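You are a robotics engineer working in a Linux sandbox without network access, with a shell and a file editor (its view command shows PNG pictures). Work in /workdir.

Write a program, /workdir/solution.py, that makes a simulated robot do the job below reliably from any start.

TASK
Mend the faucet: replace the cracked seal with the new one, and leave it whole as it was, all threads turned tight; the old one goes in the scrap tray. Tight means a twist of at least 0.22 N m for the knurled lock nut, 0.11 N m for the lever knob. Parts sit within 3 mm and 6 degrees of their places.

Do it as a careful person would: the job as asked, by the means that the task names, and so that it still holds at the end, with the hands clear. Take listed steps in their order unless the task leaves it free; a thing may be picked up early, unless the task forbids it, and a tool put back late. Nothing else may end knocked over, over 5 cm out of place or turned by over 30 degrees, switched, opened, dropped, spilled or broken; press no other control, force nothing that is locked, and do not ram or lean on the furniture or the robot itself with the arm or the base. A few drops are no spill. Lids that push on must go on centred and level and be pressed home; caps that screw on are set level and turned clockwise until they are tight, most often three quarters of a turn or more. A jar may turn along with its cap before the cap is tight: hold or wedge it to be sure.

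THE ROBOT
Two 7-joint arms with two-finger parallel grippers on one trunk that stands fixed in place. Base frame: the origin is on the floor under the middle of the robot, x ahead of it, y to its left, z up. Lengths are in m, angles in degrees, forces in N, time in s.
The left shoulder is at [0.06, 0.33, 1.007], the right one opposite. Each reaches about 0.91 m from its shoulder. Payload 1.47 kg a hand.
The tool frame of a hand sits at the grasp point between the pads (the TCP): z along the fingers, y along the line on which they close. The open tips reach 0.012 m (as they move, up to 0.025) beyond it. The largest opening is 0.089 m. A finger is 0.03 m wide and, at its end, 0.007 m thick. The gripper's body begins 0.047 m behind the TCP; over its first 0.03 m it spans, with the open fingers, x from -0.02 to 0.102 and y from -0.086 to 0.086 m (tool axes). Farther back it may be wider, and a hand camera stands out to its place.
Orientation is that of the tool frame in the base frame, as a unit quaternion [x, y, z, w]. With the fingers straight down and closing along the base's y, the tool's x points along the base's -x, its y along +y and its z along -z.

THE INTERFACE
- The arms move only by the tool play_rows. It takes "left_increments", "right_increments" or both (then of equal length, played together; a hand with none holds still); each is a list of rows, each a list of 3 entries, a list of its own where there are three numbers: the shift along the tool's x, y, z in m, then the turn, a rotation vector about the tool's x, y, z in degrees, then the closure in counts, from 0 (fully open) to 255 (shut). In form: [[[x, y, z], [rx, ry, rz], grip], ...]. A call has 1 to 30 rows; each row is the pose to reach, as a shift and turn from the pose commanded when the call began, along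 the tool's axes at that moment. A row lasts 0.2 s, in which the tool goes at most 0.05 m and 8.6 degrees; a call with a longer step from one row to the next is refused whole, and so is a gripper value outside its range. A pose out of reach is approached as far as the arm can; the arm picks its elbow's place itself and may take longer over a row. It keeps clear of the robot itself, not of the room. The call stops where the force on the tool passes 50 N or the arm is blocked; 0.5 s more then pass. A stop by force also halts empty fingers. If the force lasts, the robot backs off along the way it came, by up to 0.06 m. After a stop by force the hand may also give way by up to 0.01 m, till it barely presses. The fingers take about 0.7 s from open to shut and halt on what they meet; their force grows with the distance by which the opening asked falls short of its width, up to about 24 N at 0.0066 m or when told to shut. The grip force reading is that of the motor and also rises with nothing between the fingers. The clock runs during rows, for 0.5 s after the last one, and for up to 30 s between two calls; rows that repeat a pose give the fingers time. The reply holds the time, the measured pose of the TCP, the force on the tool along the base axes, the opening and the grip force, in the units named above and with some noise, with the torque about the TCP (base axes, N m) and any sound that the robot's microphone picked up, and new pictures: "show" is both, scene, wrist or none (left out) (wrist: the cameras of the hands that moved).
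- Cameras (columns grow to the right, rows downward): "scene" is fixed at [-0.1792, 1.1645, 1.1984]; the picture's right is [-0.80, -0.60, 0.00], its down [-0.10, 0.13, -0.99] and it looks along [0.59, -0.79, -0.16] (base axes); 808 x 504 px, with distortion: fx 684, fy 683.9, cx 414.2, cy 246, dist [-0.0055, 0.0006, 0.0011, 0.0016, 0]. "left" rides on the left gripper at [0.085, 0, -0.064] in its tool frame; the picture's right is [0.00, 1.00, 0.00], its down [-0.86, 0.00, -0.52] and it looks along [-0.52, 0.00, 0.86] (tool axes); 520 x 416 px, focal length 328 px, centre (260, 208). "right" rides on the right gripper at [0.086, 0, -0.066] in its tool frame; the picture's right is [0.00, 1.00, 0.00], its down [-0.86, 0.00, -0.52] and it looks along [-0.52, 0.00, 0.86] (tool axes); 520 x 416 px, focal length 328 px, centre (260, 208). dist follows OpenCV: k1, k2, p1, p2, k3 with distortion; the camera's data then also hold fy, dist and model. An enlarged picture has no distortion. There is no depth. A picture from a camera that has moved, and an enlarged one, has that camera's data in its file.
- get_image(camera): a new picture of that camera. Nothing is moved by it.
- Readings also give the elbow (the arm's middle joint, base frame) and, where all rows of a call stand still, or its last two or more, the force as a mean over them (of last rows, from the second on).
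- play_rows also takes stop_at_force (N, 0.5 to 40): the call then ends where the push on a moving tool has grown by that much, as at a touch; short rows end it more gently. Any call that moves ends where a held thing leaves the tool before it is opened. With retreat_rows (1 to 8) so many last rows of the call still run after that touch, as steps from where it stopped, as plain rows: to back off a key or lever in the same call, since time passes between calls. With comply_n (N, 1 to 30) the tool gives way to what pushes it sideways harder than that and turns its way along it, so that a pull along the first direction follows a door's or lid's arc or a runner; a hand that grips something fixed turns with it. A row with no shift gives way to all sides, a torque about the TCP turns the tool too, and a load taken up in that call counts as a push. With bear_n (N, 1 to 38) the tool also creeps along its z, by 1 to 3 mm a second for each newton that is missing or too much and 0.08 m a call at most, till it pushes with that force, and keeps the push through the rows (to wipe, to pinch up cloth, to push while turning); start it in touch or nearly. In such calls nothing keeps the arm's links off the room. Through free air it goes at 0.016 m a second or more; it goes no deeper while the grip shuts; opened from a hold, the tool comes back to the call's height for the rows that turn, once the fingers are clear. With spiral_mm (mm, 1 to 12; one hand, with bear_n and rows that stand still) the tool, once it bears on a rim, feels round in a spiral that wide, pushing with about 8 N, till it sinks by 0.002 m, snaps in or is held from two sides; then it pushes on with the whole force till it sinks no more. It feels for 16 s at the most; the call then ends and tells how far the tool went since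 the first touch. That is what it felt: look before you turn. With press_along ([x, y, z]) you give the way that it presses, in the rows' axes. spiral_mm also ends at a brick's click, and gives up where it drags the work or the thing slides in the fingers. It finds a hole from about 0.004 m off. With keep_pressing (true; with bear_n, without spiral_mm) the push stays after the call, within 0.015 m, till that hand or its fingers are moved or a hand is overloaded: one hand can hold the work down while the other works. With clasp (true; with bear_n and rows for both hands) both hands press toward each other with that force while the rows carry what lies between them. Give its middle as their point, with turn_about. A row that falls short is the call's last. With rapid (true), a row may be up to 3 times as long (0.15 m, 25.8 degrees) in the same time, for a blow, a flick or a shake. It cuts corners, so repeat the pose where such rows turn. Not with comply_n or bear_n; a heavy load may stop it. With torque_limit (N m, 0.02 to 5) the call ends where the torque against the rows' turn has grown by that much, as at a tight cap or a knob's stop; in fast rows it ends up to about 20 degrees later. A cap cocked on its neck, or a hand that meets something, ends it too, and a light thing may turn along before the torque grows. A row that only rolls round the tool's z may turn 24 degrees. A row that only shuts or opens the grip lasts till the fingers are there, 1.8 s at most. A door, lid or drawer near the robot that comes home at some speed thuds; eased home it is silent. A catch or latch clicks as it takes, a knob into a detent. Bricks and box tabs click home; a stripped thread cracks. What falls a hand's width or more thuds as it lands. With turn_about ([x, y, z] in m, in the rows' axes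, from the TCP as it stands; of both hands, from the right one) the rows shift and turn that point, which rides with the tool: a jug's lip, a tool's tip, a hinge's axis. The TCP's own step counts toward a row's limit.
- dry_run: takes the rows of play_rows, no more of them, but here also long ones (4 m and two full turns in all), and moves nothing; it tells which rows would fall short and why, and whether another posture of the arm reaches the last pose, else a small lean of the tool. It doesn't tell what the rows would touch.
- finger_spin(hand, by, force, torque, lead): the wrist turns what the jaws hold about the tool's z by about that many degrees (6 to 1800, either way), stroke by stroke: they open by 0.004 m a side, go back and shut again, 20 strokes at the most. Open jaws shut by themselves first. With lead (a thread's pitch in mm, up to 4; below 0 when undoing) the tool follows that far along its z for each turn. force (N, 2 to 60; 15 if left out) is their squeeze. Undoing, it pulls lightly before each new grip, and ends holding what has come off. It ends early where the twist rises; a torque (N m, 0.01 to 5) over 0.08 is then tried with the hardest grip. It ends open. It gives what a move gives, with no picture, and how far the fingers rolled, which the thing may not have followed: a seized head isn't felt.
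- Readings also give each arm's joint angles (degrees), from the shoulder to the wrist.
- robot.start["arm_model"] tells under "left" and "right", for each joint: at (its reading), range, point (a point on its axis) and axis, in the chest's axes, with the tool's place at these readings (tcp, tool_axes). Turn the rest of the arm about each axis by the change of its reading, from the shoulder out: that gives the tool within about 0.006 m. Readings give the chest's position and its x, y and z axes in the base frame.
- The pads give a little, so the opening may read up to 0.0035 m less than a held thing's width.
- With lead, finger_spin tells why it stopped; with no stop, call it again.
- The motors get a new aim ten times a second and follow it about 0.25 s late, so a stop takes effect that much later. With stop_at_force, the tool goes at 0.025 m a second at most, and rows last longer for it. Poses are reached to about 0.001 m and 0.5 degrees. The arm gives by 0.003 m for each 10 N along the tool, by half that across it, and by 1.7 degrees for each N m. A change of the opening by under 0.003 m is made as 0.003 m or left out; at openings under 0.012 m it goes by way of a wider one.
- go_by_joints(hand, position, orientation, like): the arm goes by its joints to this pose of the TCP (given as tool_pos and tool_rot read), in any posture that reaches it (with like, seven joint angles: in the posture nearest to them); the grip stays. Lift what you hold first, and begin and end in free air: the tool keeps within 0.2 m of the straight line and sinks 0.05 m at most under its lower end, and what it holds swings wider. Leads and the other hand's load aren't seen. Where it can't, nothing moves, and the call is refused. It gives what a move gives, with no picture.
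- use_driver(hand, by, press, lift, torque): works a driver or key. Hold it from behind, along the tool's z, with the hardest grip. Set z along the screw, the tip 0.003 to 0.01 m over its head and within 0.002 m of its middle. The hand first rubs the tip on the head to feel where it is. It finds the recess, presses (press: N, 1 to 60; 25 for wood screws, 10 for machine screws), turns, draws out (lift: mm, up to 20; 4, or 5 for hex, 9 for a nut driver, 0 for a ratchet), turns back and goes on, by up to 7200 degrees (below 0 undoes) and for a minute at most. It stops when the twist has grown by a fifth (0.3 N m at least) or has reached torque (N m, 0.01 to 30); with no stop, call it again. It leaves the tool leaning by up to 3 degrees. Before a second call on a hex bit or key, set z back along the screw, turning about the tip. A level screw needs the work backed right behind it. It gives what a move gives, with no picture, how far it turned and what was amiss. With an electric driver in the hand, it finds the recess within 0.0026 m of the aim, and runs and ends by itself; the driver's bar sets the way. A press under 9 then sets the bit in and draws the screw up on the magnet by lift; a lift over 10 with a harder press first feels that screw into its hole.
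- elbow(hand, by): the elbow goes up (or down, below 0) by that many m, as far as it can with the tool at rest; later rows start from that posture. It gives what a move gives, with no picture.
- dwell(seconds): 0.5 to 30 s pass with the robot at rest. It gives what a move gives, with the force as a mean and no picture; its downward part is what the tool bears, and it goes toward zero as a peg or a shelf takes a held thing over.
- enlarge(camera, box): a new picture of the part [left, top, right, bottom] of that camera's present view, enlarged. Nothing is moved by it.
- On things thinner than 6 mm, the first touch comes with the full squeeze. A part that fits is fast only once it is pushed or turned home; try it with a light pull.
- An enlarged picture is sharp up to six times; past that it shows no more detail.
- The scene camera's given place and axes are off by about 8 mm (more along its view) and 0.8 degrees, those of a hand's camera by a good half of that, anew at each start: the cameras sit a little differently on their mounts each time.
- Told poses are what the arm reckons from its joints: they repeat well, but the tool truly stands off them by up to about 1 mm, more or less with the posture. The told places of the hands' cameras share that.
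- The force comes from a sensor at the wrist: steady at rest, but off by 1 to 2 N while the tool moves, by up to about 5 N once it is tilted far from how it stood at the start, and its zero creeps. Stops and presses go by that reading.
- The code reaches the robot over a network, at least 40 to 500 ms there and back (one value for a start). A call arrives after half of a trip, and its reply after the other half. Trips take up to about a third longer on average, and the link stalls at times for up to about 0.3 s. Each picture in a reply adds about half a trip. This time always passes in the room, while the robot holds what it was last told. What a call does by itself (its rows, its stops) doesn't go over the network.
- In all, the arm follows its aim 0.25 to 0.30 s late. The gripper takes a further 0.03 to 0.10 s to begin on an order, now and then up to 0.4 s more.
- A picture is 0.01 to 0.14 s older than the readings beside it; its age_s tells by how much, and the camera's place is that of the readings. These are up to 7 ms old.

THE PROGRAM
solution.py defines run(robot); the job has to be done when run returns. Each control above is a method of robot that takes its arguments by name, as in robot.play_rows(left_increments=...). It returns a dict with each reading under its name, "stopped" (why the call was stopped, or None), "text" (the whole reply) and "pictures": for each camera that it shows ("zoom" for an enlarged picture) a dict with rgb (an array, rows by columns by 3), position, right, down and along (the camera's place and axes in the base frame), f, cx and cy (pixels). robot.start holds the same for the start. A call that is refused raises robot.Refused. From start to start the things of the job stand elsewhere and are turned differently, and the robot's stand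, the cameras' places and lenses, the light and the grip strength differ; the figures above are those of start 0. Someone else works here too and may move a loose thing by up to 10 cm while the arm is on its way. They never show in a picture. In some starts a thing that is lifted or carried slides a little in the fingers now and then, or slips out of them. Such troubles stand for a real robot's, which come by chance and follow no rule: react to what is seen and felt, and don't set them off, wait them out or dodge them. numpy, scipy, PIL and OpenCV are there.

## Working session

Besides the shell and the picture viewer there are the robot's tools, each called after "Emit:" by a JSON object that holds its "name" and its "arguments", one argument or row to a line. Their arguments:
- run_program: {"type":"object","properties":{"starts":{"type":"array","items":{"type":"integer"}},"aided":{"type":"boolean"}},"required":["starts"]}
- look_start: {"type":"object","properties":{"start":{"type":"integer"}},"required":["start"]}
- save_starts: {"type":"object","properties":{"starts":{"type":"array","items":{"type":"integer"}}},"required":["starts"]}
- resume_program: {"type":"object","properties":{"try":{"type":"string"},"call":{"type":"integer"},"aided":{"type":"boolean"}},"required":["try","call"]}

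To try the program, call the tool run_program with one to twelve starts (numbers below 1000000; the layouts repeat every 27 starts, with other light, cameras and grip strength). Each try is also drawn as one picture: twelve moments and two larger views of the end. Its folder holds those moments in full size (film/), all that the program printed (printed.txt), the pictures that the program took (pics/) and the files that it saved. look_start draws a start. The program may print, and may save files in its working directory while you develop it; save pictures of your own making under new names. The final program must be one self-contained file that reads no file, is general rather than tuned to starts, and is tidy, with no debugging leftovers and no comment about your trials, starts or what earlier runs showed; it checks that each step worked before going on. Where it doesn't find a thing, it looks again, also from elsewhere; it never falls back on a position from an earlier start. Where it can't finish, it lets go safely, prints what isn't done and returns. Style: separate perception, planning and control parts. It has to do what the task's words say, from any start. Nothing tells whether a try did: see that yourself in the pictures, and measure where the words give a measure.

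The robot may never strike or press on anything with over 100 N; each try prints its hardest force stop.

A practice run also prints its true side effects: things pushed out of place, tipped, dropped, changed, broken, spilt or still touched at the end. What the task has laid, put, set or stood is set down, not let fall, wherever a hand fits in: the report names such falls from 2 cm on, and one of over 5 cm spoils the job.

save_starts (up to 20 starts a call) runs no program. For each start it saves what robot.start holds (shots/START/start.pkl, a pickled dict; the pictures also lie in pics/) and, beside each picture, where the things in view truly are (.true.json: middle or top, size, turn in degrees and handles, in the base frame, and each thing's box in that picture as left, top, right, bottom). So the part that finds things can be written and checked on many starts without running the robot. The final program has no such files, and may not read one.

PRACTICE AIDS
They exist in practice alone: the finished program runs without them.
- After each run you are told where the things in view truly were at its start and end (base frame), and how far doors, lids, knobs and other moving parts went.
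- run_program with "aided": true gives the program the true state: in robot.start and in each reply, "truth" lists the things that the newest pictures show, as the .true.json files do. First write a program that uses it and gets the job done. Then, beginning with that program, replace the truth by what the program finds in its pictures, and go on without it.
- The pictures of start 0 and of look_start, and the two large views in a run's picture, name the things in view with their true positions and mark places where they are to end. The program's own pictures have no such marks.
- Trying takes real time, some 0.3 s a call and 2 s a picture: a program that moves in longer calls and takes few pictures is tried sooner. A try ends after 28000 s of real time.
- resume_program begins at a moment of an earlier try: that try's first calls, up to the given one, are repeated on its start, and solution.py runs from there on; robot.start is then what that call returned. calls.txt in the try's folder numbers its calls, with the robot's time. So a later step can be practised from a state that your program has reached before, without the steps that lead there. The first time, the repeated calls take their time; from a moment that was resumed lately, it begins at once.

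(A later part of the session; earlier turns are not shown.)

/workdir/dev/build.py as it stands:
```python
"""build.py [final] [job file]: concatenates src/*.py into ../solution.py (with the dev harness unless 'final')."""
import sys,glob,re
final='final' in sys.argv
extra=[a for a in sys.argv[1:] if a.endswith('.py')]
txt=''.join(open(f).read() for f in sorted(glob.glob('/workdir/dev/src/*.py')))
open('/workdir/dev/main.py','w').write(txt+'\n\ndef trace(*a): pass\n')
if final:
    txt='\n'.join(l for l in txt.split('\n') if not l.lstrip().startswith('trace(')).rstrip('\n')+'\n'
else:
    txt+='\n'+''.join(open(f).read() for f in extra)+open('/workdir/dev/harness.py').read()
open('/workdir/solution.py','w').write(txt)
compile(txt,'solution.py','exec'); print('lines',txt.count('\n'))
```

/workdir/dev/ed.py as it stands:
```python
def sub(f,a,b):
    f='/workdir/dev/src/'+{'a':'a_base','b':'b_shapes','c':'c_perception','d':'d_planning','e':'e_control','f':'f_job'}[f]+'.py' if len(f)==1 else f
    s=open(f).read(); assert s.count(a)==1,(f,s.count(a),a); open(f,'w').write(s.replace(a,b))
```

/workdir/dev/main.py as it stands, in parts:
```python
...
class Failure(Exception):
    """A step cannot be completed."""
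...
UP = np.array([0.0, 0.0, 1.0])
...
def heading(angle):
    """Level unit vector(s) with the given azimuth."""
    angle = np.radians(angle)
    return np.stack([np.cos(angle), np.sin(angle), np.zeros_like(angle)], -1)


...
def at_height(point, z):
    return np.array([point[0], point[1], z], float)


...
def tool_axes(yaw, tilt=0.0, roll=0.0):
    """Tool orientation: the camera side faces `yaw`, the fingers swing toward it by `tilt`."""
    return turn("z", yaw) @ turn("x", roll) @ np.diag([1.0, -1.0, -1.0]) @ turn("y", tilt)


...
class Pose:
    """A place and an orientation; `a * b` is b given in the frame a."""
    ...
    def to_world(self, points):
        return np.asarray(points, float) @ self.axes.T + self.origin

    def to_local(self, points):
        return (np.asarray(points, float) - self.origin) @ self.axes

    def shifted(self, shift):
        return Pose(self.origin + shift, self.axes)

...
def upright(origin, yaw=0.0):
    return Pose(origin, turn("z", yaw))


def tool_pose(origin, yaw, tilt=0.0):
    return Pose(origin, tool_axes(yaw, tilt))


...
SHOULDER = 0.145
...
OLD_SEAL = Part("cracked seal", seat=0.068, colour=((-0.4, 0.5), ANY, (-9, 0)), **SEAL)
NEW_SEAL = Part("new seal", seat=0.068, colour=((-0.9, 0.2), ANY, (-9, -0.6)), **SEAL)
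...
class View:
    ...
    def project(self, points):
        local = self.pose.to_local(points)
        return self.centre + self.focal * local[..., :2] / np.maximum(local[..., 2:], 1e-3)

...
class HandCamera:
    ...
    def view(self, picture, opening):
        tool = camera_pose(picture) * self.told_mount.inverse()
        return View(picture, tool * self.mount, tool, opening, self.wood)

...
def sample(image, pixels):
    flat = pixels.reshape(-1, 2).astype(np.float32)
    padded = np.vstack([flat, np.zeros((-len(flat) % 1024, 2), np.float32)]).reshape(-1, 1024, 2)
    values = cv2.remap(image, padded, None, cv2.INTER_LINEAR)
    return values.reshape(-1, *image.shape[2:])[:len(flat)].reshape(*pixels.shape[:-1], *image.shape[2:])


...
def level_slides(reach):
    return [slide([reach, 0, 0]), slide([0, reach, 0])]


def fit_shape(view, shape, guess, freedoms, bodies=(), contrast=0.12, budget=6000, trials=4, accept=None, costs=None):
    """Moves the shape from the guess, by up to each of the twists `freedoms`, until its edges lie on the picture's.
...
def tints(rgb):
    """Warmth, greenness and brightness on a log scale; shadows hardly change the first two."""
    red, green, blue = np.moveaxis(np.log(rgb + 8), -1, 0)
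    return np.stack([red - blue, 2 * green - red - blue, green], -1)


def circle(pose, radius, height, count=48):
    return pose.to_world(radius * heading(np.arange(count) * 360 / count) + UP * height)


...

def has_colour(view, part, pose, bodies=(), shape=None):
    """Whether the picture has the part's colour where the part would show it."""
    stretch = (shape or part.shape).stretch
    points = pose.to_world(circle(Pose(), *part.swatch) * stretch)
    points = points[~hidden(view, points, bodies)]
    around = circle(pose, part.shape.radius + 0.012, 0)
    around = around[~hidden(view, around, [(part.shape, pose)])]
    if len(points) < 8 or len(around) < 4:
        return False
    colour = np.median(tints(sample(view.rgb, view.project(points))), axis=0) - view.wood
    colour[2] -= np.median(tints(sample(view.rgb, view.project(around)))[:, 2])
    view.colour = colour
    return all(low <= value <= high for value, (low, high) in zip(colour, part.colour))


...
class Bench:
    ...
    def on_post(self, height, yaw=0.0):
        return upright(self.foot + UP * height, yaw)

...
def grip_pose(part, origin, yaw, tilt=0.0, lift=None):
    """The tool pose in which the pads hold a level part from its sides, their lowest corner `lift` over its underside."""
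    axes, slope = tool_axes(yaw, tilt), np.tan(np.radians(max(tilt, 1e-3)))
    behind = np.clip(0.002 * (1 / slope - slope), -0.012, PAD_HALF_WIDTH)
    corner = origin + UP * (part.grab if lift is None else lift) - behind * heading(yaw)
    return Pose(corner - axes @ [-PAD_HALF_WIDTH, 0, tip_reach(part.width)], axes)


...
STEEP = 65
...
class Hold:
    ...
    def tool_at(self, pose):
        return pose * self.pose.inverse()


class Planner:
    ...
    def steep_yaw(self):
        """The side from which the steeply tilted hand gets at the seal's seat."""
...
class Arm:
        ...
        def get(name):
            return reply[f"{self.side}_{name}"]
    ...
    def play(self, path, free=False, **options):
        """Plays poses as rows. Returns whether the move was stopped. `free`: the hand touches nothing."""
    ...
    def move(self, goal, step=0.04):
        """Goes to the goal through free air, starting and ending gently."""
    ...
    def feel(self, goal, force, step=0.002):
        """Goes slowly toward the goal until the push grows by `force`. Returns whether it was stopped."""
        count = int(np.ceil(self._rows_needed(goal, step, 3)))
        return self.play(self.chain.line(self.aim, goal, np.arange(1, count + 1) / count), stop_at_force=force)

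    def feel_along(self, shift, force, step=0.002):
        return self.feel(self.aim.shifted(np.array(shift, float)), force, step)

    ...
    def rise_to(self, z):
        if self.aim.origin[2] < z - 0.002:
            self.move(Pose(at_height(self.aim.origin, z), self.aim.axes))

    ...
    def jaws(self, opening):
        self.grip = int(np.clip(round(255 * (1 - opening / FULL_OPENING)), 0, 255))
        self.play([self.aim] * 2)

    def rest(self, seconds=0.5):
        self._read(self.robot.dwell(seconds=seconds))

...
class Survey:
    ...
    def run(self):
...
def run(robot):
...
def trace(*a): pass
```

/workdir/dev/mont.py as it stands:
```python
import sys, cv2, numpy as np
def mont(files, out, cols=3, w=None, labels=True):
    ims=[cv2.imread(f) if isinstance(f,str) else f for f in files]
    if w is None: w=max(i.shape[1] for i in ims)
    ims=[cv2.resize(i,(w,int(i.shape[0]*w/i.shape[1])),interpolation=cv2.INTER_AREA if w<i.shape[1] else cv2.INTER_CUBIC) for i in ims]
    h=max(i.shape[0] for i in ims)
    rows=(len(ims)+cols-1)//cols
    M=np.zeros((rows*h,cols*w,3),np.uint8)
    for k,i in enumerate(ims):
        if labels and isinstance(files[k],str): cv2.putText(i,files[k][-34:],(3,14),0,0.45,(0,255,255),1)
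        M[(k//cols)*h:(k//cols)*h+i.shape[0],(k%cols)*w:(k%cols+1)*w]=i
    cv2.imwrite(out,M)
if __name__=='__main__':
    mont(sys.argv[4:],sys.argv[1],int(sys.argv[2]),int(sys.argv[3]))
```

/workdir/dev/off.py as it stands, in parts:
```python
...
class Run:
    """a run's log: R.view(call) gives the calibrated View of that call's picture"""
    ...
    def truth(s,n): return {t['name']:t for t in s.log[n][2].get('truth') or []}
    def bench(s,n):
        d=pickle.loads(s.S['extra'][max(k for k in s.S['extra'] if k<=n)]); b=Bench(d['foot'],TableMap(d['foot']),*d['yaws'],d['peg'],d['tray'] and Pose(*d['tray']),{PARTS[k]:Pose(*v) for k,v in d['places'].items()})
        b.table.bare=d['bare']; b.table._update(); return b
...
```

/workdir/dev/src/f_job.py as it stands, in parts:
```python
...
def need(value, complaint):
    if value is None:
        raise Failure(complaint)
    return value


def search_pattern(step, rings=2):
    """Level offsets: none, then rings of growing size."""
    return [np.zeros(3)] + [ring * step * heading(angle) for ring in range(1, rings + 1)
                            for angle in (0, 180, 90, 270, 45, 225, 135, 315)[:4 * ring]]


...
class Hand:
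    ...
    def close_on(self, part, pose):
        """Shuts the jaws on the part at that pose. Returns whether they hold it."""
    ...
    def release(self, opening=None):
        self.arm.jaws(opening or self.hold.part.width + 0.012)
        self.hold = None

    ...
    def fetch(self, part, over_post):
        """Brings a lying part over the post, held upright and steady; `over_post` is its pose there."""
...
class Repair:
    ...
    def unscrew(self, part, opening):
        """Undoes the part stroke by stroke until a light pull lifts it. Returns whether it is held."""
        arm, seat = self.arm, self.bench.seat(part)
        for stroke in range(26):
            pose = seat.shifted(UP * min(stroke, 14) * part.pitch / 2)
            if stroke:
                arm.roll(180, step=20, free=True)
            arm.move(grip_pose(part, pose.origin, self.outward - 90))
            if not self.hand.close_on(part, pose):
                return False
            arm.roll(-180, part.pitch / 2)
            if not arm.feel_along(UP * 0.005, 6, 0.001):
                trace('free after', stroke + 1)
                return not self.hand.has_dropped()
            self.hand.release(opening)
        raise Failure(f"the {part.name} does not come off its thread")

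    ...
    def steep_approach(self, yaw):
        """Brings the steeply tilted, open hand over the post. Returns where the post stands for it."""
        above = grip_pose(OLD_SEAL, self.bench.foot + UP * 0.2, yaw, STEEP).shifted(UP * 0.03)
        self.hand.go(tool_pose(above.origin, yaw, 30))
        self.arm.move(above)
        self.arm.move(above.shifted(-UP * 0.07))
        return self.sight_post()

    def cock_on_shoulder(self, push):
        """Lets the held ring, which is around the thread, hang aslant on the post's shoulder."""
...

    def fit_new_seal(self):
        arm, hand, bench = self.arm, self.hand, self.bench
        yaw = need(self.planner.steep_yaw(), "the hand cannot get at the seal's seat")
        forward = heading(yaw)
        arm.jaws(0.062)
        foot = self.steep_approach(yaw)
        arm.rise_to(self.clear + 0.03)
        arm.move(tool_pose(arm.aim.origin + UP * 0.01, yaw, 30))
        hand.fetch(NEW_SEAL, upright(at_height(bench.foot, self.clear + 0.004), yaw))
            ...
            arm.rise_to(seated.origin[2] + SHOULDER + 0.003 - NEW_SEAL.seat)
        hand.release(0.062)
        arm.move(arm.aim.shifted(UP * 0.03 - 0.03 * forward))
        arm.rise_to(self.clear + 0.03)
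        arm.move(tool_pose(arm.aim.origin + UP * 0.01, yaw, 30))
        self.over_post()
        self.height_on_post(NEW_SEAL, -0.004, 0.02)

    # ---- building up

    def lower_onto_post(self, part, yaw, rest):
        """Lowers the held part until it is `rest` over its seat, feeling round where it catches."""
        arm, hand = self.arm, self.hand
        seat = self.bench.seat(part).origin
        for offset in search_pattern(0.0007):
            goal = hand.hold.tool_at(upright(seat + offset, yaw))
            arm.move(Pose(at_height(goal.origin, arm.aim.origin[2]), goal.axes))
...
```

```bash
cd /workdir/dev; cat ed.py; cat > e1.py <<'E'
from ed import sub
sub('c','''    """Whether the picture has the part's colour where the part would show it."""
    stretch = (shape or part.shape).stretch
    points = pose.to_world(circle(Pose(), *part.swatch) * stretch)
''','''    """Whether the picture has the part's colour where the part would show it; glare on metal passes too."""
    points = circle(pose, *part.swatch)
''')
sub('c','def has_colour(view, part, pose, bodies=(), shape=None):','def has_colour(view, part, pose, bodies=()):')
sub('c','''    colour = np.median(tints(sample(view.rgb, view.project(points))), axis=0) - view.wood
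''','''    rgb = sample(view.rgb, view.project(points))
    if np.median(rgb.max(1)) > 243 and not part.rubber:
        return True
    colour = np.median(tints(rgb), axis=0) - view.wood
''')
sub('f','''            if not arm.feel_along(UP * 0.005, 6, 0.001):
''','''            before = arm.pose.origin[2]
            if not arm.feel_along(UP * 0.005, 6, 0.001) and arm.pose.origin[2] > before + 0.002:
''')
s=open('src/f_job.py').read()
a=s.index('    def fit_new_seal(self):'); b=s.index('    # ---- building up')
s=s[:a]+'''    def leave_post(self, yaw):
        """Takes the steeply tilted hand up and away from the post."""
        self.arm.rise_to(self.clear + 0.03)
        self.arm.move(tool_pose(self.arm.aim.origin + UP * 0.01, yaw, 30))

    def hang_new_seal(self, yaw):
        """Fetches the new seal and hangs it on the post's shoulder, where it can be gripped from the side."""
        self.hand.fetch(NEW_SEAL, upright(at_height(self.bench.foot, self.clear + 0.004), yaw))
        self.arm.feel(self.hand.hold.tool_at(self.bench.on_post(SHOULDER + 0.004, yaw)), 3, 0.004)
        trace('new seal at thread', self.arm.pose.origin, self.arm.width, self.arm.stop_reason[:20])
        self.cock_on_shoulder(heading(yaw))

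    def lower_new_seal(self, foot, yaw):
        """Takes the seal where it hangs, if it does, and carries it down the post."""
        arm, hand = self.arm, self.hand
        seat = Pose(foot + UP * NEW_SEAL.seat)
        seated = grip_pose(NEW_SEAL, seat.origin, yaw, STEEP, lift=-0.001)
        entry = seated.shifted(UP * (SHOULDER + 0.004 - NEW_SEAL.seat))
        middle, axes = seated.to_local(seat.origin + UP * 0.0045), tool_axes(yaw, 48)
        arm.feel(Pose(foot + 0.0015 * heading(yaw) + UP * (SHOULDER - 0.003) - axes @ middle, axes), 8, 0.004)
        if not hand.close_on(NEW_SEAL, seat):
            arm.jaws(0.062)
            arm.move(entry.shifted(UP * 0.012))
            return
        arm.feel_along(UP * 0.006, 5, 0.002)
        arm.feel(entry, 6, 0.002)
        arm.rest()
        free = arm.force
        for offset in search_pattern(0.0008, 1):
            arm.feel(entry.shifted(offset), 4, 0.001)
            arm.feel(entry.shifted(offset - UP * 0.016), 9, 0.001)
            trace('new seal in', offset * 1000, (arm.pose.origin - entry.origin) * 1000, arm.force - free)
            if arm.pose.origin[2] < entry.origin[2] - 0.012:
                break
            arm.rise_to(entry.origin[2])
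        for _ in range(5):
            arm.play([arm.aim.shifted(0.0003 * (arm.force - free) * [1, 1, 0])] * 2)
            arm.feel_along(UP * (seated.origin[2] - arm.aim.origin[2]), 7, 0.003)
            trace('new seal down', (arm.pose.origin - seated.origin) * 1000, arm.force - free)
            if arm.pose.origin[2] < seated.origin[2] + 0.005:
                break
        hand.release(0.062)
        arm.rise_to(arm.aim.origin[2] + 0.017)

    def press_seal_home(self, foot, yaw):
        """Presses on the seal from above with half open jaws. Returns how far over its seat it is felt."""
        arm = self.arm
        on_top = grip_pose(NEW_SEAL, foot + UP * NEW_SEAL.seat, yaw, STEEP, lift=NEW_SEAL.shape.height)
        arm.move(Pose(at_height(on_top.origin, arm.aim.origin[2]), on_top.axes))
        arm.jaws(0.044)
        arm.feel(on_top.shifted(-UP * 0.012), 10, 0.003)
        height = arm.pose.origin[2] - on_top.origin[2]
        trace('pressed', height * 1000, arm.force, arm.stop_reason[:20])
        arm.rise_to(arm.aim.origin[2] + 0.006)
        arm.jaws(0.062)
        return height

    def fit_new_seal(self):
        yaw = need(self.planner.steep_yaw(), "the hand cannot get at the seal's seat")
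        self.arm.jaws(0.062)
        foot, height = self.steep_approach(yaw), -np.inf
        for _ in range(5):
            if height < 0:
                self.leave_post(yaw)
                self.hang_new_seal(yaw)
            self.lower_new_seal(foot, yaw)
            height = self.press_seal_home(foot, yaw)
            if abs(height) < 0.004:
                self.leave_post(yaw)
                return
        raise Failure("the new seal does not go down to its seat")

'''+s[b:]
open('src/f_job.py','w').write(s)
E
python3 e1.py; python3 build.py; grep -n "fit the new seal" ../runs/040_start13/trace.txt; grep -n "grip new seal" ../runs/040_start13/trace.txt; grep -n "shoulder" ../runs/040_start13/trace.txt
```

```text
def sub(f,a,b):
    f='/workdir/dev/src/'+{'a':'a_base','b':'b_shapes','c':'c_perception','d':'d_planning','e':'e_control','f':'f_job'}[f]+'.py' if len(f)==1 else f
    s=open(f).read(); assert s.count(a)==1,(f,s.count(a),a); open(f,'w').write(s.replace(a,b))
lines 1971
164:[382 653s] ===== fit the new seal
170:[406 691s] grip new seal 0.0384 [0.  0.9 2.5]
180:[421 718s] grip new seal 0.0509 [-2.2  0.6  1.7]
153:[362 620s] shoulder [0.6338 0.2226 0.9058] stopped in row 8 (le
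179:[418 711s] shoulder [0.6459 0.2348 0.9091] stopped in row 9 (le
```

```bash
cd /workdir
grep -h -E "lying cracked|in tray|old seal up" runs/040*/trace.txt | cut -c1-160 | awk '{$1="";$2=""; print}' | paste - - - | cut -c1-230; cd dev; python3 - <<'E'
from off import *
R=Run('040_start8')
for i in range(470,484):
    r=R.log[i][2]; print(i,R.log[i][0],r.get('left_gripper_width'),r.get('left_finger_force'),r.get('left_tool_pos'))
fs=[]
for s in (0,2,5,7,9,13):
    R=Run(f'040_start{s}'); n=[int(re.match(r'\[(\d+)',l)[1]) for l in open(R.dir+'/trace.txt') if 'lying cracked' in l][0]; fs.append(R.files[n])
import subprocess; subprocess.run(['python3','mont.py','m.png','3','400']+fs)
E
```

```text
  old seal up 0.026	  in tray [ 0.3271 0.3476 10.4029] 0.026	  lying cracked seal <[0.6887 0.0668 0.7434] yaw 30.1 lean 0.0> 0.3648 True [ 0.2245 -0.6809 -0.0826]
  old seal up 0.0257	  in tray [ 0.292 0.0469 10.5999] 0.0257	  lying cracked seal <[ 0.6409 -0.1204 0.7432] yaw 0.1 lean 0.0> 0.3855 True [ 0.4144 -0.8117 -0.3506]
  old seal up 0.026	  in tray [ 0.5653 -0.7335 8.161 ] 0.026	  lying cracked seal <[ 0.6936 -0.0572 0.743 ] yaw 74.8 lean 0.0> 0 False [ 0.6618 -1.0303 -0.4523]
  old seal up 0.0255	  in tray [ 0.3456 -0.6268 10.4031] 0.0255	  lying cracked seal <[0.575 0.0064 0.7443] yaw 32.2 lean 0.0> 0.38 True [ 0.4559 -0.8319 -0.1859]
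  old seal up 0.0259	  in tray [-0.3257 -0.6724 10.4022] 0.0259	  lying cracked seal <[ 0.5673 -0.0784 0.7439] yaw 80.0 lean 0.0> 0.3044 True [ 0.2777 -0.5335 -0.0865]
  old seal up 0.0255	  in tray [-0.0716 -0.4456 12.6488] 0.0255	  lying cracked seal <[0.8208 0.0247 0.7436] yaw 45.1 lean 0.0> 0.3556 True [ 0.4226 -0.7778 -0.0538]
  old seal up 0.0261	  in tray [-0.1206 -0.6095 13.2074] 0.0261	  lying cracked seal <[ 0.8163 -0.0499 0.7436] yaw 44.9 lean 0.0> 0.4025 True [ 0.3386 -0.764 -0.5592]
  old seal up 0.0256	  in tray [-0.2215 -0.2749 10.7028] 0.0256	  lying cracked seal <[0.5511 0.0136 0.7435] yaw 30.9 lean 0.0> 0.4055 True [ 0.4911 -0.8792 -0.2146]
  old seal up 0.0256	  in tray [ 0.4345 -0.9862 10.2993] 0.0256	  lying cracked seal <[ 0.6411 -0.1703 0.7437] yaw 0.2 lean 0.0> 0.3229 True [ 0.3701 -0.6942 -0.0325]
  old seal up 0.0264	  in tray [-0.0418 -0.2134 10.3977] 0.0264	  lying cracked seal <[ 0.6455 -0.2259 0.7433] yaw 0.0 lean 0.0> 0 False [ 0.6947 -1.0819 -0.4838]
  old seal up 0.0255	  in tray [ 0.7284 -0.3705 10.7014] 0.0255	  lying cracked seal <[ 0.5933 -0.0095 0.7428] yaw 14.5 lean 0.0> 0 True [ 0.2622 -0.6445 -0.4451]
  old seal up 0.0255	  in tray [-0.2701 -0.5524 10.4988] 0.0255	  lying cracked seal <[ 0.6393 -0.0227 0.7447] yaw -0.2 lean 0.0> 0.3801 True [ 0.4125 -0.5923 -0.2768]
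470 play_rows 0.0644 0.1 [0.6135, 0.3269, 0.7752]
471 play_rows 0.0644 0.1 [0.6141, 0.3266, 0.76]
472 play_rows 0.0644 0.1 [0.6136, 0.3261, 0.7653]
473 play_rows 0.0363 2.9 [0.6139, 0.3264, 0.7651]
474 enlarge None None None
475 play_rows 0.0361 2.2 [0.6136, 0.3262, 0.8155]
476 enlarge None None None
477 play_rows 0.0391 0.0 [0.6136, 0.3259, 0.9269]
478 play_rows 0.0391 0.2 [0.6134, 0.326, 1.0131]
479 play_rows 0.0391 0.1 [0.6699, 0.1593, 1.0124]
480 play_rows 0.0391 0.0 [0.6698, 0.1593, 1.014]
481 play_rows 0.0391 0.2 [0.6698, 0.1593, 1.014]
482 play_rows 0.0391 0.1 [0.6708, 0.1598, 0.9837]
483 enlarge None None None
```

View /workdir/dev/m.png

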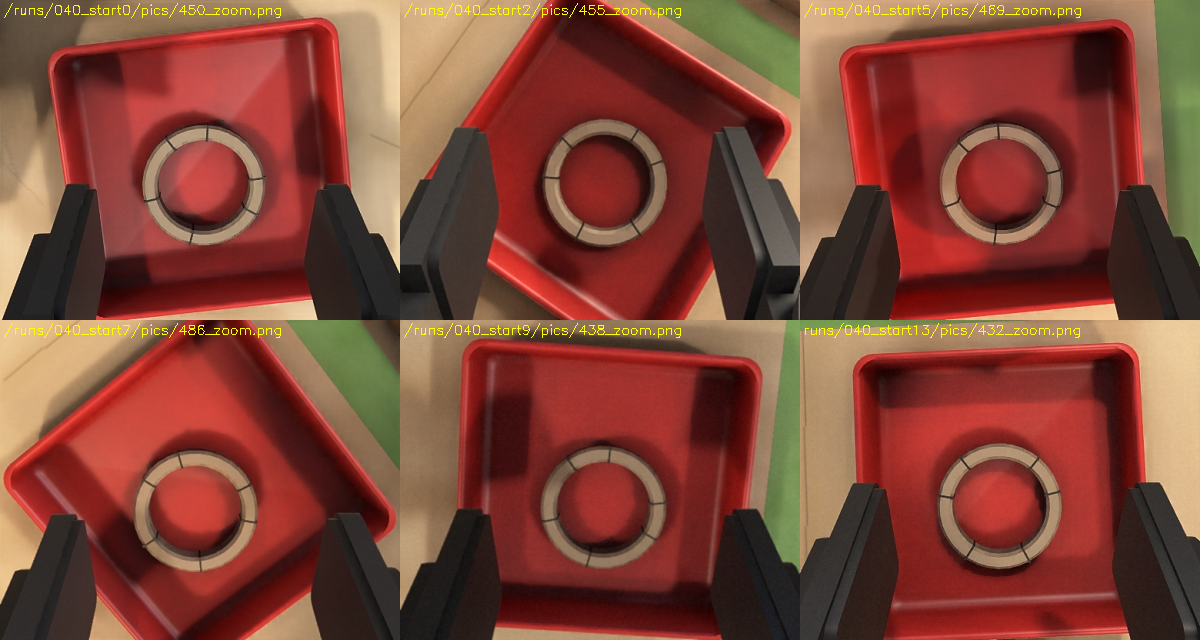

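```bash
cd /workdir/dev; cat > t_a.py <<'E'
from off import *
for d in sorted(glob.glob('/workdir/runs/040*')):
    R=Run(d.split('/')[-1]); n=[int(re.match(r'\[(\d+)',l)[1]) for l in open(R.dir+'/trace.txt') if 'lying cracked' in l][0]
    v=R.view(n); t=R.truth(n)['cracked seal']; f=fit_shape(v,OLD_SEAL.shape,Pose(at_height(t['centre'],R.foot[2]+.003)),level_slides(.003)); has_colour(v,OLD_SEAL,f.pose)
    ff=[l[2]['left_finger_force'] for l in R.log if l[0]=='play_rows' and l[1].get('left_increments',[[0,0,0]])[-1][2]==146]
    print(d[-7:],round(f.score,2),v.colour.round(2),'soft grip force',min(ff),np.median(ff),len(ff))
E
python3 t_a.py
```

```text
_start0 0.64 [-0.06 -0.05  0.78] soft grip force 2.3 2.65 10
_start1 0.63 [-0.05 -0.05  0.91] soft grip force 2.2 2.6500000000000004 10
start10 0.63 [-0.06 -0.05  0.88] soft grip force 1.6 2.25 12
start11 0.68 [ 0.05 -0.04  1.33] soft grip force 2.8 3.1500000000000004 10
start12 0.66 [ 0.03 -0.06  1.35] soft grip force 2.1 2.8 23
start13 0.63 [-0.04 -0.05  0.89] soft grip force 1.6 2.05 10
_start2 0.69 [-0.08 -0.07  1.1 ] soft grip force 2.2 2.95 12
_start4 0.64 [-0.07 -0.06  1.01] soft grip force 2.0 2.7 17
_start5 0.63 [-0.01 -0.06  0.97] soft grip force 1.7 2.2 12
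_start7 0.62 [-0.04 -0.08  0.98] soft grip force 1.4 2.3 11
_start8 0.63 [-0.06 -0.05  0.77] soft grip force 0.0 0.1 34
_start9 0.61 [-0.04 -0.06  0.94] soft grip force 2.3 2.8 12
```

```bash
cd /workdir; python3 - <<'E'
import re,glob,collections,numpy as np
D=collections.defaultdict(list)
for f in sorted(glob.glob('runs/040*/trace.txt')):
    back=False
    for l in open(f):
        if '===== put back' in l: back=True
        m=re.search(r'on post (.*?) \[(.*?)\] (\S+)',l)
        if m and back: D[m[1]].append((round(float(m[2].split()[2]),1),round(float(m[3]),2)))
        m=re.search(r'spout height \[(.*?)\] (\S+)',l)
        if m: D['spout'+str(back)].append((round(float(m[1].split()[2]),1),round(float(m[2]),2)))
        m=re.search(r'lowered (.*?) \[(.*?)\] (\S+)',l)
        if m: D['low '+m[1]].append((f[13:-10],round(float(m[3]),1)))
        m=re.search(r'enter spout (\S+)',l)
        if m: D['enter'+str(back)].append((f[13:-10],round(1000*float(m[1]))))
        m=re.search(r'spout yaw (\S+)',l)
        if m: D['yaw'].append((f[13:-10],float(m[1])))
for k,v in D.items(): print(k,' '.join(f'{a}:{b}' for a,b in v))
E
grep -h twists runs/040_start[0-5]/trace.txt | cut -c1-200; grep -h "spin" runs/040_start[02]/trace.txt | cut -c1-170
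```

```text
enterFalse t0:0 t0:-12 t1:-12 t10:-12 t11:-1 t11:-12 t12:-11 t13:-12 t2:-12 t4:-12 t5:-12 t7:1 t7:1 t7:1 t7:1 t7:2 t7:-12 t8:-12 t9:-12
spoutFalse 0.3:0.61 0.5:0.56 1.2:0.6 1.4:0.56 1.1:0.6 1.3:0.58 0.9:0.61 1.0:0.6 1.6:0.61 1.9:0.58 0.9:0.59 1.9:0.58
enterTrue t0:-12 t1:-13 t12:-11 t13:-4 t13:1 t13:-3 t13:-3 t13:-2 t13:-11 t2:-13 t4:-12 t5:-12 t7:-12 t9:-12
spoutTrue -1.2:0.66 -0.5:0.63 -0.3:0.63 9.3:0.56 11.0:0.54 10.8:0.53 11.3:0.51 -0.6:0.64 -0.3:0.67 -0.4:0.69 -0.9:0.62 0.1:0.61
low glide ring t0:1.4 t1:1.4 t12:0.8 t2:0.4 t4:1.1 t5:0.6 t7:1.3 t9:1.0
glide ring 0.6:0.59 0.7:0.56 1.5:0.56 1.2:0.56 1.2:0.59 1.0:0.55 1.3:0.52 1.4:0.56
yaw t0:109.7 t0:111.2 t0:110.0 t1:111.2 t1:110.2 t12:109.2 t12:110.4 t12:109.0 t2:156.7 t2:155.6 t4:112.4 t4:111.0 t5:110.8 t5:109.1 t7:109.9 t7:110.7 t7:109.1 t9:109.8 t9:110.7 t9:109.5
low knurled lock nut t0:8.6 t1:9.5 t12:9.1 t2:8.3 t4:9.3 t5:9.1 t7:9.2 t9:8.9
knurled lock nut 0.2:0.64 0.5:0.64 0.6:0.66 0.6:0.63 0.2:0.68 0.6:0.65 0.6:0.62 0.8:0.59
low dome cover t0:0.4 t1:0.3 t12:0.1 t2:-0.2 t4:0.1 t5:-0.5 t7:-0.0 t9:-0.4
dome cover -0.2:0.65 -0.5:0.67 -0.3:0.64 -0.1:0.69 -0.1:0.68 -0.3:0.69 -0.6:0.64 0.1:0.65
low faucet lever t0:0.1 t1:-0.0 t12:-0.1 t2:-0.4 t4:0.1 t5:0.2 t7:-0.2 t9:-0.1
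faucet lever -0.2:0.51 -0.1:0.47 0.5:0.52 0.6:0.45 -0.3:0.5 0.1:0.54 0.7:0.49 0.4:0.46
low lever knob t0:6.0 t1:6.6 t12:6.1 t2:6.0 t4:6.5 t5:5.9 t7:6.2 t9:6.0
lever knob 0.1:0.48 0.0:0.5 -0.2:0.52 -0.1:0.52 0.4:0.52 -0.3:0.51 0.1:0.54 -0.5:0.47
[606 1161s] twists [ 0.    0.18  0.22  0.19  0.05  0.22  0.13 -0.05 -0.08  0.01  0.05  0.06  0.06 -0.04  0.04  0.05 -0.04 -0.01  0.39]
[721 1459s] twists [0.   0.05 0.11 0.14 0.27]
[601 1121s] twists [ 0.   -0.19 -0.13  0.08 -0.14  0.18 -0.05  0.16  0.03  0.15  0.37]
[728 1432s] twists [0.   0.12 0.13 0.11 0.18]
[661 1189s] twists [0.   0.47]
[780 1478s] twists [ 0.   -0.01  0.15  0.05  0.07  0.1   0.13  0.23]
[600 1238s] twists [0.   0.22 0.36]
[715 1549s] twists [0.   0.12 0.25]
[604 1158s] twists [ 0.   -0.34 -0.21 -0.44 -0.28 -0.42  0.1  -0.14 -0.02  0.    0.36]
[717 1451s] twists [ 0.   -0.08  0.16]
[556 1016s] spin 720 6 [0.6696 0.2596 0.9152] -145.3 
[560 1062s] spin 720 3 [0.6703 0.2602 0.9122] -142.2 
[564 1116s] spin 675 0.1875 [0.6698 0.2591 0.9099] -84.3 the twist at the wrist rose to the torque asked for
[698 1341s] spin 720 4 [0.6698 0.2597 0.9668] -141.9 
[702 1388s] spin 720 2 [0.6702 0.2601 0.9643] -142.2 
[706 1442s] spin 675 0.125 [0.6697 0.2595 0.9623] -83.6 the twist at the wrist rose to the torque asked for
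[644 1074s] spin 720 6 [0.6439 0.1633 0.9151] -142.8 
[648 1123s] spin 720 3 [0.643  0.1628 0.9122] -140.8 
[652 1178s] spin 675 0.1875 [0.6437 0.163  0.9094] -82.6 the twist at the wrist rose to the torque asked for
[752 1359s] spin 720 4 [0.6437 0.1633 0.9664] -142.3 
[756 1404s] spin 720 2 [0.6442 0.1633 0.9644] -142.2 
[760 1458s] spin 676 0.1222 [0.6436 0.1634 0.9621] -83.2 the twist at the wrist rose to the torque asked for
```

```bash
cd /workdir/dev; wc -l src/*.py; cat src/a_base.py src/b_shapes.py
```

```text
  121 src/a_base.py
  162 src/b_shapes.py
  402 src/c_perception.py
  301 src/d_planning.py
  130 src/e_control.py
  809 src/f_job.py
 1925 total
"""Mend the faucet: strip it, swap the cracked seal for the new one, build it up again.

Parts of this file: geometry, shapes of the things, perception, planning, control, the job.
Lengths are in m, angles in degrees, forces in N.
"""
from dataclasses import dataclass, field

import cv2
import numpy as np
from scipy import ndimage
from scipy.optimize import least_squares
from scipy.spatial.transform import Rotation


class Failure(Exception):
    """A step cannot be completed."""


# =============================================================================
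# Geometry
# =============================================================================

UP = np.array([0.0, 0.0, 1.0])
FULL_OPENING = 0.0888
PAD_HALF_WIDTH = 0.015


def unit(vectors):
    vectors = np.asarray(vectors, float)
    return vectors / np.maximum(np.linalg.norm(vectors, axis=-1, keepdims=True), 1e-12)


def wrap(angle, period=360.0):
    return (angle + period / 2) % period - period / 2


def heading(angle):
    """Level unit vector(s) with the given azimuth."""
    angle = np.radians(angle)
    return np.stack([np.cos(angle), np.sin(angle), np.zeros_like(angle)], -1)


def azimuth(vector):
    return float(np.degrees(np.arctan2(vector[1], vector[0])))


def span(a, b):
    """Level distance between two points."""
    return float(np.hypot(a[0] - b[0], a[1] - b[1]))


def at_height(point, z):
    return np.array([point[0], point[1], z], float)


def turn(axis, angle):
    return Rotation.from_euler(axis, angle, degrees=True).as_matrix()


def tool_axes(yaw, tilt=0.0, roll=0.0):
    """Tool orientation: the camera side faces `yaw`, the fingers swing toward it by `tilt`."""
    return turn("z", yaw) @ turn("x", roll) @ np.diag([1.0, -1.0, -1.0]) @ turn("y", tilt)


def tool_angles(axes):
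    """Yaw, tilt and roll of a tool orientation."""
    yaw = azimuth(axes[:, 1]) + 90
    roll = -np.degrees(np.arcsin(np.clip(axes[2, 1], -1, 1)))
    rest = tool_axes(yaw, 0, roll).T @ axes
    return np.array([wrap(yaw), np.degrees(np.arctan2(rest[0, 2], rest[0, 0])), roll])


def tip_reach(opening):
    """How far the fingertips reach beyond the TCP at this opening."""
    return np.sqrt(0.055 ** 2 - (opening / 2 - 0.0089) ** 2) - 0.03004


class Pose:
    """A place and an orientation; `a * b` is b given in the frame a."""

    def __init__(self, origin=(0, 0, 0), axes=None):
        self.origin = np.array(origin, float)
        self.axes = np.eye(3) if axes is None else np.array(axes, float)

    def __mul__(self, other):
        return Pose(self.origin + self.axes @ other.origin, self.axes @ other.axes)

    def inverse(self):
        return Pose(-self.axes.T @ self.origin, self.axes.T)

    def to_world(self, points):
        return np.asarray(points, float) @ self.axes.T + self.origin

    def to_local(self, points):
        return (np.asarray(points, float) - self.origin) @ self.axes

    def shifted(self, shift):
        return Pose(self.origin + shift, self.axes)

    def nudged(self, twist):
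        """Shifted by twist[:3] and turned about its own origin by the rotation vector twist[3:]."""
        rotation = Rotation.from_rotvec(twist[3:], degrees=True).as_matrix()
        return Pose(self.origin + twist[:3], rotation @ self.axes)

    @property
    def yaw(self):
        return azimuth(self.axes[:, 0])

    @property
    def lean(self):
        return float(np.degrees(np.arccos(np.clip(self.axes[2, 2], -1, 1))))


def upright(origin, yaw=0.0):
    return Pose(origin, turn("z", yaw))


def tool_pose(origin, yaw, tilt=0.0):
    return Pose(origin, tool_axes(yaw, tilt))


# =============================================================================
# Shapes of the things
# =============================================================================

class Shape:
    """A body of revolution about z, given in mm by its section, with the edges that a picture shows of it.

    `section` runs anticlockwise in (radius, height); `rims` are circles and `lines` straight edges;
    `tube` is (one end, other end, radius) of a round rod that is fixed to it; `stretch` makes it oval.
    """

    CELL = 0.0002

    def __init__(self, section=(), rims=(), lines=(), tube=None, stretch=(1, 1, 1)):
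        self.stretch = np.array(stretch, float)
        self.section = np.array(section, float).reshape(-1, 2) / 1000
        self.rims = np.array(rims, float).reshape(-1, 2) / 1000
        self.lines = np.array(lines, float).reshape(-1, 2, 3) / 1000
        self.tube = tube and [np.array(value, float) / 1000 for value in tube]
        self.radius, self.height = np.vstack([self.section, self.rims, [[0, 0]]]).max(0)
        self.solid = np.zeros((int(self.height / self.CELL) + 3, int(self.radius / self.CELL) + 3), np.uint8)
        if len(self.section):
            cv2.fillPoly(self.solid, [np.round(self.section / self.CELL).astype(np.int32)], 1)
            self.solid = cv2.erode(self.solid, np.ones((3, 3), np.uint8))
            self.solid[0] = 0

    def contains(self, points):
        points = points / self.stretch
        rows = np.clip(points[..., 2] / self.CELL + 0.5, 0, self.solid.shape[0] - 1).astype(int)
        columns = np.clip(np.hypot(points[..., 0], points[..., 1]) / self.CELL + 0.5, 0, self.solid.shape[1] - 1)
        return self.solid[rows, columns.astype(int)] > 0

    def edges(self, eye, spacing=0.002):
        """Points on the rims, lines and silhouette as seen from `eye`, and the edge's direction at each."""
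        points, directions, lines = [], [], list(self.lines)
        for radius, height in self.rims:
            angles = np.linspace(0, 360, max(24, int(2 * np.pi * radius / spacing)), endpoint=False)
            points.append(radius * heading(angles) + UP * height)
            directions.append(heading(angles + 90))
        for low, high in zip(self.section, self.section[1:]):
            if high[1] - low[1] > 0.001:
                slope = (high[0] - low[0]) / (high[1] - low[1])
                cosine = (low[0] + slope * (eye[2] - low[1])) / max(np.hypot(eye[0], eye[1]), 1e-6)
                if abs(cosine) < 0.95:
                    for side in (-1, 1):
                        outward = heading(azimuth(eye) + side * np.degrees(np.arccos(cosine)))
                        lines.append([low[0] * outward + UP * low[1], high[0] * outward + UP * high[1]])
        if self.tube:
            begin, end, radius = self.tube
            along = unit(end - begin)
            to_eye = (eye - begin) - along * ((eye - begin) @ along)
            cosine = radius / np.linalg.norm(to_eye)
            for side in (-1, 1):
                offset = radius * (cosine * unit(to_eye) + side * np.sqrt(1 - cosine ** 2) * np.cross(along, unit(to_eye)))
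                lines.append([begin + offset, end + offset])
        for begin, end in lines:
            count = max(1, int(np.linalg.norm(end - begin) / spacing))
            points.append(begin + (end - begin) * (np.arange(count)[:, None] + 0.5) / count)
            directions.append(np.tile(unit(end - begin), (count, 1)))
        return np.vstack(points) * self.stretch, unit(np.vstack(directions) * self.stretch)


def ring_section(inner, outer, height):
    return [(inner, 0), (outer, 0), (outer, height), (inner, height)]


def seal_shape(width=0.0515):
    """A seal, squeezed to that width along y."""
    rims = [(25.5, 1.4), (25.5, 7.6), (19.4, 7.6), (19.4, 1.4)]
    section = [(20.8, 0), (24.1, 0), *rims[:2], (24.1, 9), (20.8, 9), *rims[2:]]
    return Shape(section, rims, stretch=(1, min(1, width / 0.0515), 1))


def square_lines(half_x, half_y, height):
    corners = [(half_x, half_y), (-half_x, half_y), (-half_x, -half_y), (half_x, -half_y)]
    return [((*corners[i - 1], height), (*corners[i], height)) for i in range(4)]


def tube_point(distance):
    """The middle of the spout's tube at this distance from its hub's axis, in the spout's frame."""
    return np.array([distance, 0, 0.0235 + 0.404 * distance])


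def tube_between(near, far):
    return 1000 * tube_point(near / 1000), 1000 * tube_point(far / 1000), 9.9


DOT = Shape(rims=[(5.85, 0)])
TUBE = Shape(tube=tube_between(45, 160))
HANDLE_EDGES = [((24, side * 7.8, 12), (80, side * 7.8, 20)) for side in (-1, 1)] + [((81.5, -7, 20), (81.5, 7, 20))]
HANDLE = Shape(lines=HANDLE_EDGES)
POST = Shape([(0, 68), (18.75, 68), (18.75, 142), (17.4, 145), (16.2, 145), (16.2, 156), (15.2, 158), (12.6, 158),
              (12.6, 171), (5.5, 172), (5.5, 192), (3, 192), (3, 201), (0, 202)],
             rims=[(12.6, 171), (15.2, 158), (16.2, 156), (18.75, 142), (2.8, 200.5)])
PEG = Shape([(0, 12), (18, 12), (18, 63), (16.3, 65), (0, 65)], rims=[(16.3, 65), (18, 63)],
            lines=square_lines(35, 35, 12))
FAUCET = Shape(lines=square_lines(75, 55, 55) + [np.add(edge, (0, 0, 172)) for edge in HANDLE_EDGES]
               + [np.add(edge, (-150, 95, 0)) for edge in square_lines(35, 35, 12)])
TRAY = Shape(lines=square_lines(55, 55, 28) + square_lines(51, 51, 28))

DOT_LEVEL = 0.2136
POST_TOP = 0.2025
SHOULDER = 0.145
SLAB_TOP = 0.055
TRAY_FLOOR, TRAY_RIM = 0.003, 0.028
PEG_FOOT, PEG_TOP = 0.012, 0.065
PEG_FROM_FAUCET = np.array([-0.150, 0.095, 0.0])
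ANY = (-9, 9)


@dataclass(frozen=True, eq=False)
class Part:
    """A part of the faucet. Its frame lies in the middle of its underside.

    `seat`: the height of that point over the table when the part is in place; `width`: what the jaws read on it;
    `swatch`: (radius, height) of a circle on it that shows its colour; `colour`: the ranges of its warmth,
    greenness and brightness there, relative to the table; `grab`: how far over its underside the fingertips end;
    `pitch` and `twist`: of its thread, and the twist that counts as tight.
    """
    name: str
    shape: Shape
    seat: float
    width: float
    swatch: tuple
    colour: tuple
    grab: float = 0.0015
    catch: float = 0.0
    pitch: float = 0.0
    twist: float = 0.0
    rubber: bool = False


KNOB = Part("lever knob",
            Shape([(0, 0), (12.2, 0), (12.2, 9), (13.3, 12), (13.3, 17), (8.75, 21.1), (0, 21.1)],
                  rims=[(5.85, 21.4), (8.75, 21.1), (13.3, 17)]),
            seat=0.1925, width=0.027, swatch=(0.003, 0.021), colour=(ANY, (-9, -0.2), ANY),
            grab=0.004, pitch=0.001, twist=0.11)
LEVER_HUB = Shape([(0, 0), (19.7, 0), (19.9, 17), (16.9, 20.6), (0, 20.6)],
                  rims=[(16.9, 20.6), (19.9, 17), (19.7, 0)])
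LEVER = Part("faucet lever",
             Shape(LEVER_HUB.section * 1000, LEVER_HUB.rims * 1000, HANDLE_EDGES + square_lines(5.3, 5.3, 20.5)),
             seat=0.172, width=0.039, swatch=(0.012, 0.0205), colour=((-1.2, 0), ANY, ANY), grab=0.003, catch=0.018)
DOME = Part("dome cover",
            Shape([(12.95, 0), (24.9, 0), (24.9, 5), (24, 8.8), (22, 11.5), (18, 13.6), (12.95, 14)],
                  rims=[(12.95, 14), (24.9, 0)]),
            seat=0.158, width=0.048, swatch=(0.018, 0.0135), colour=((-1.2, 0), ANY, ANY), catch=0.012)
NUT = Part("knurled lock nut", Shape(ring_section(17, 25.4, 13.2), rims=[(17, 13.2), (25.35, 13.2), (25.6, 0)]),
           seat=0.145, width=0.050, swatch=(0.021, 0.013), colour=((0.15, 9), (-0.1, 9), ANY), pitch=0.0015, twist=0.22)
GLIDE = Part("glide ring", Shape(ring_section(19.3, 26.5, 9), rims=[(19.3, 9), (26.8, 9), (26.5, 0)]),
             seat=0.136, width=0.053, swatch=(0.023, 0.009), colour=((-0.9, -0.1), ANY, (-0.5, 9)), catch=0.007)
SEAL = dict(shape=seal_shape(), width=0.051, swatch=(0.0225, 0.009), grab=0.001, rubber=True)
TOP_SEAL = Part("blue top seal", seat=0.127, colour=((-9, -0.7), ANY, ANY), **SEAL)
OLD_SEAL = Part("cracked seal", seat=0.068, colour=((-0.4, 0.5), ANY, (-9, 0)), **SEAL)
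NEW_SEAL = Part("new seal", seat=0.068, colour=((-0.9, 0.2), ANY, (-9, -0.6)), **SEAL)
SPOUT = Part("swivel spout",
             Shape(ring_section(19.5, 25.5, 57.6), rims=[(25.7, 57.6), (19.6, 57.6), (19.6, 50.5), (19.6, 0)],
                   tube=tube_between(28, 160)),
             seat=0.077, width=0.020, swatch=(0.0227, 0.059), colour=TOP_SEAL.colour)

SOFT_GRIP = 0.038
```

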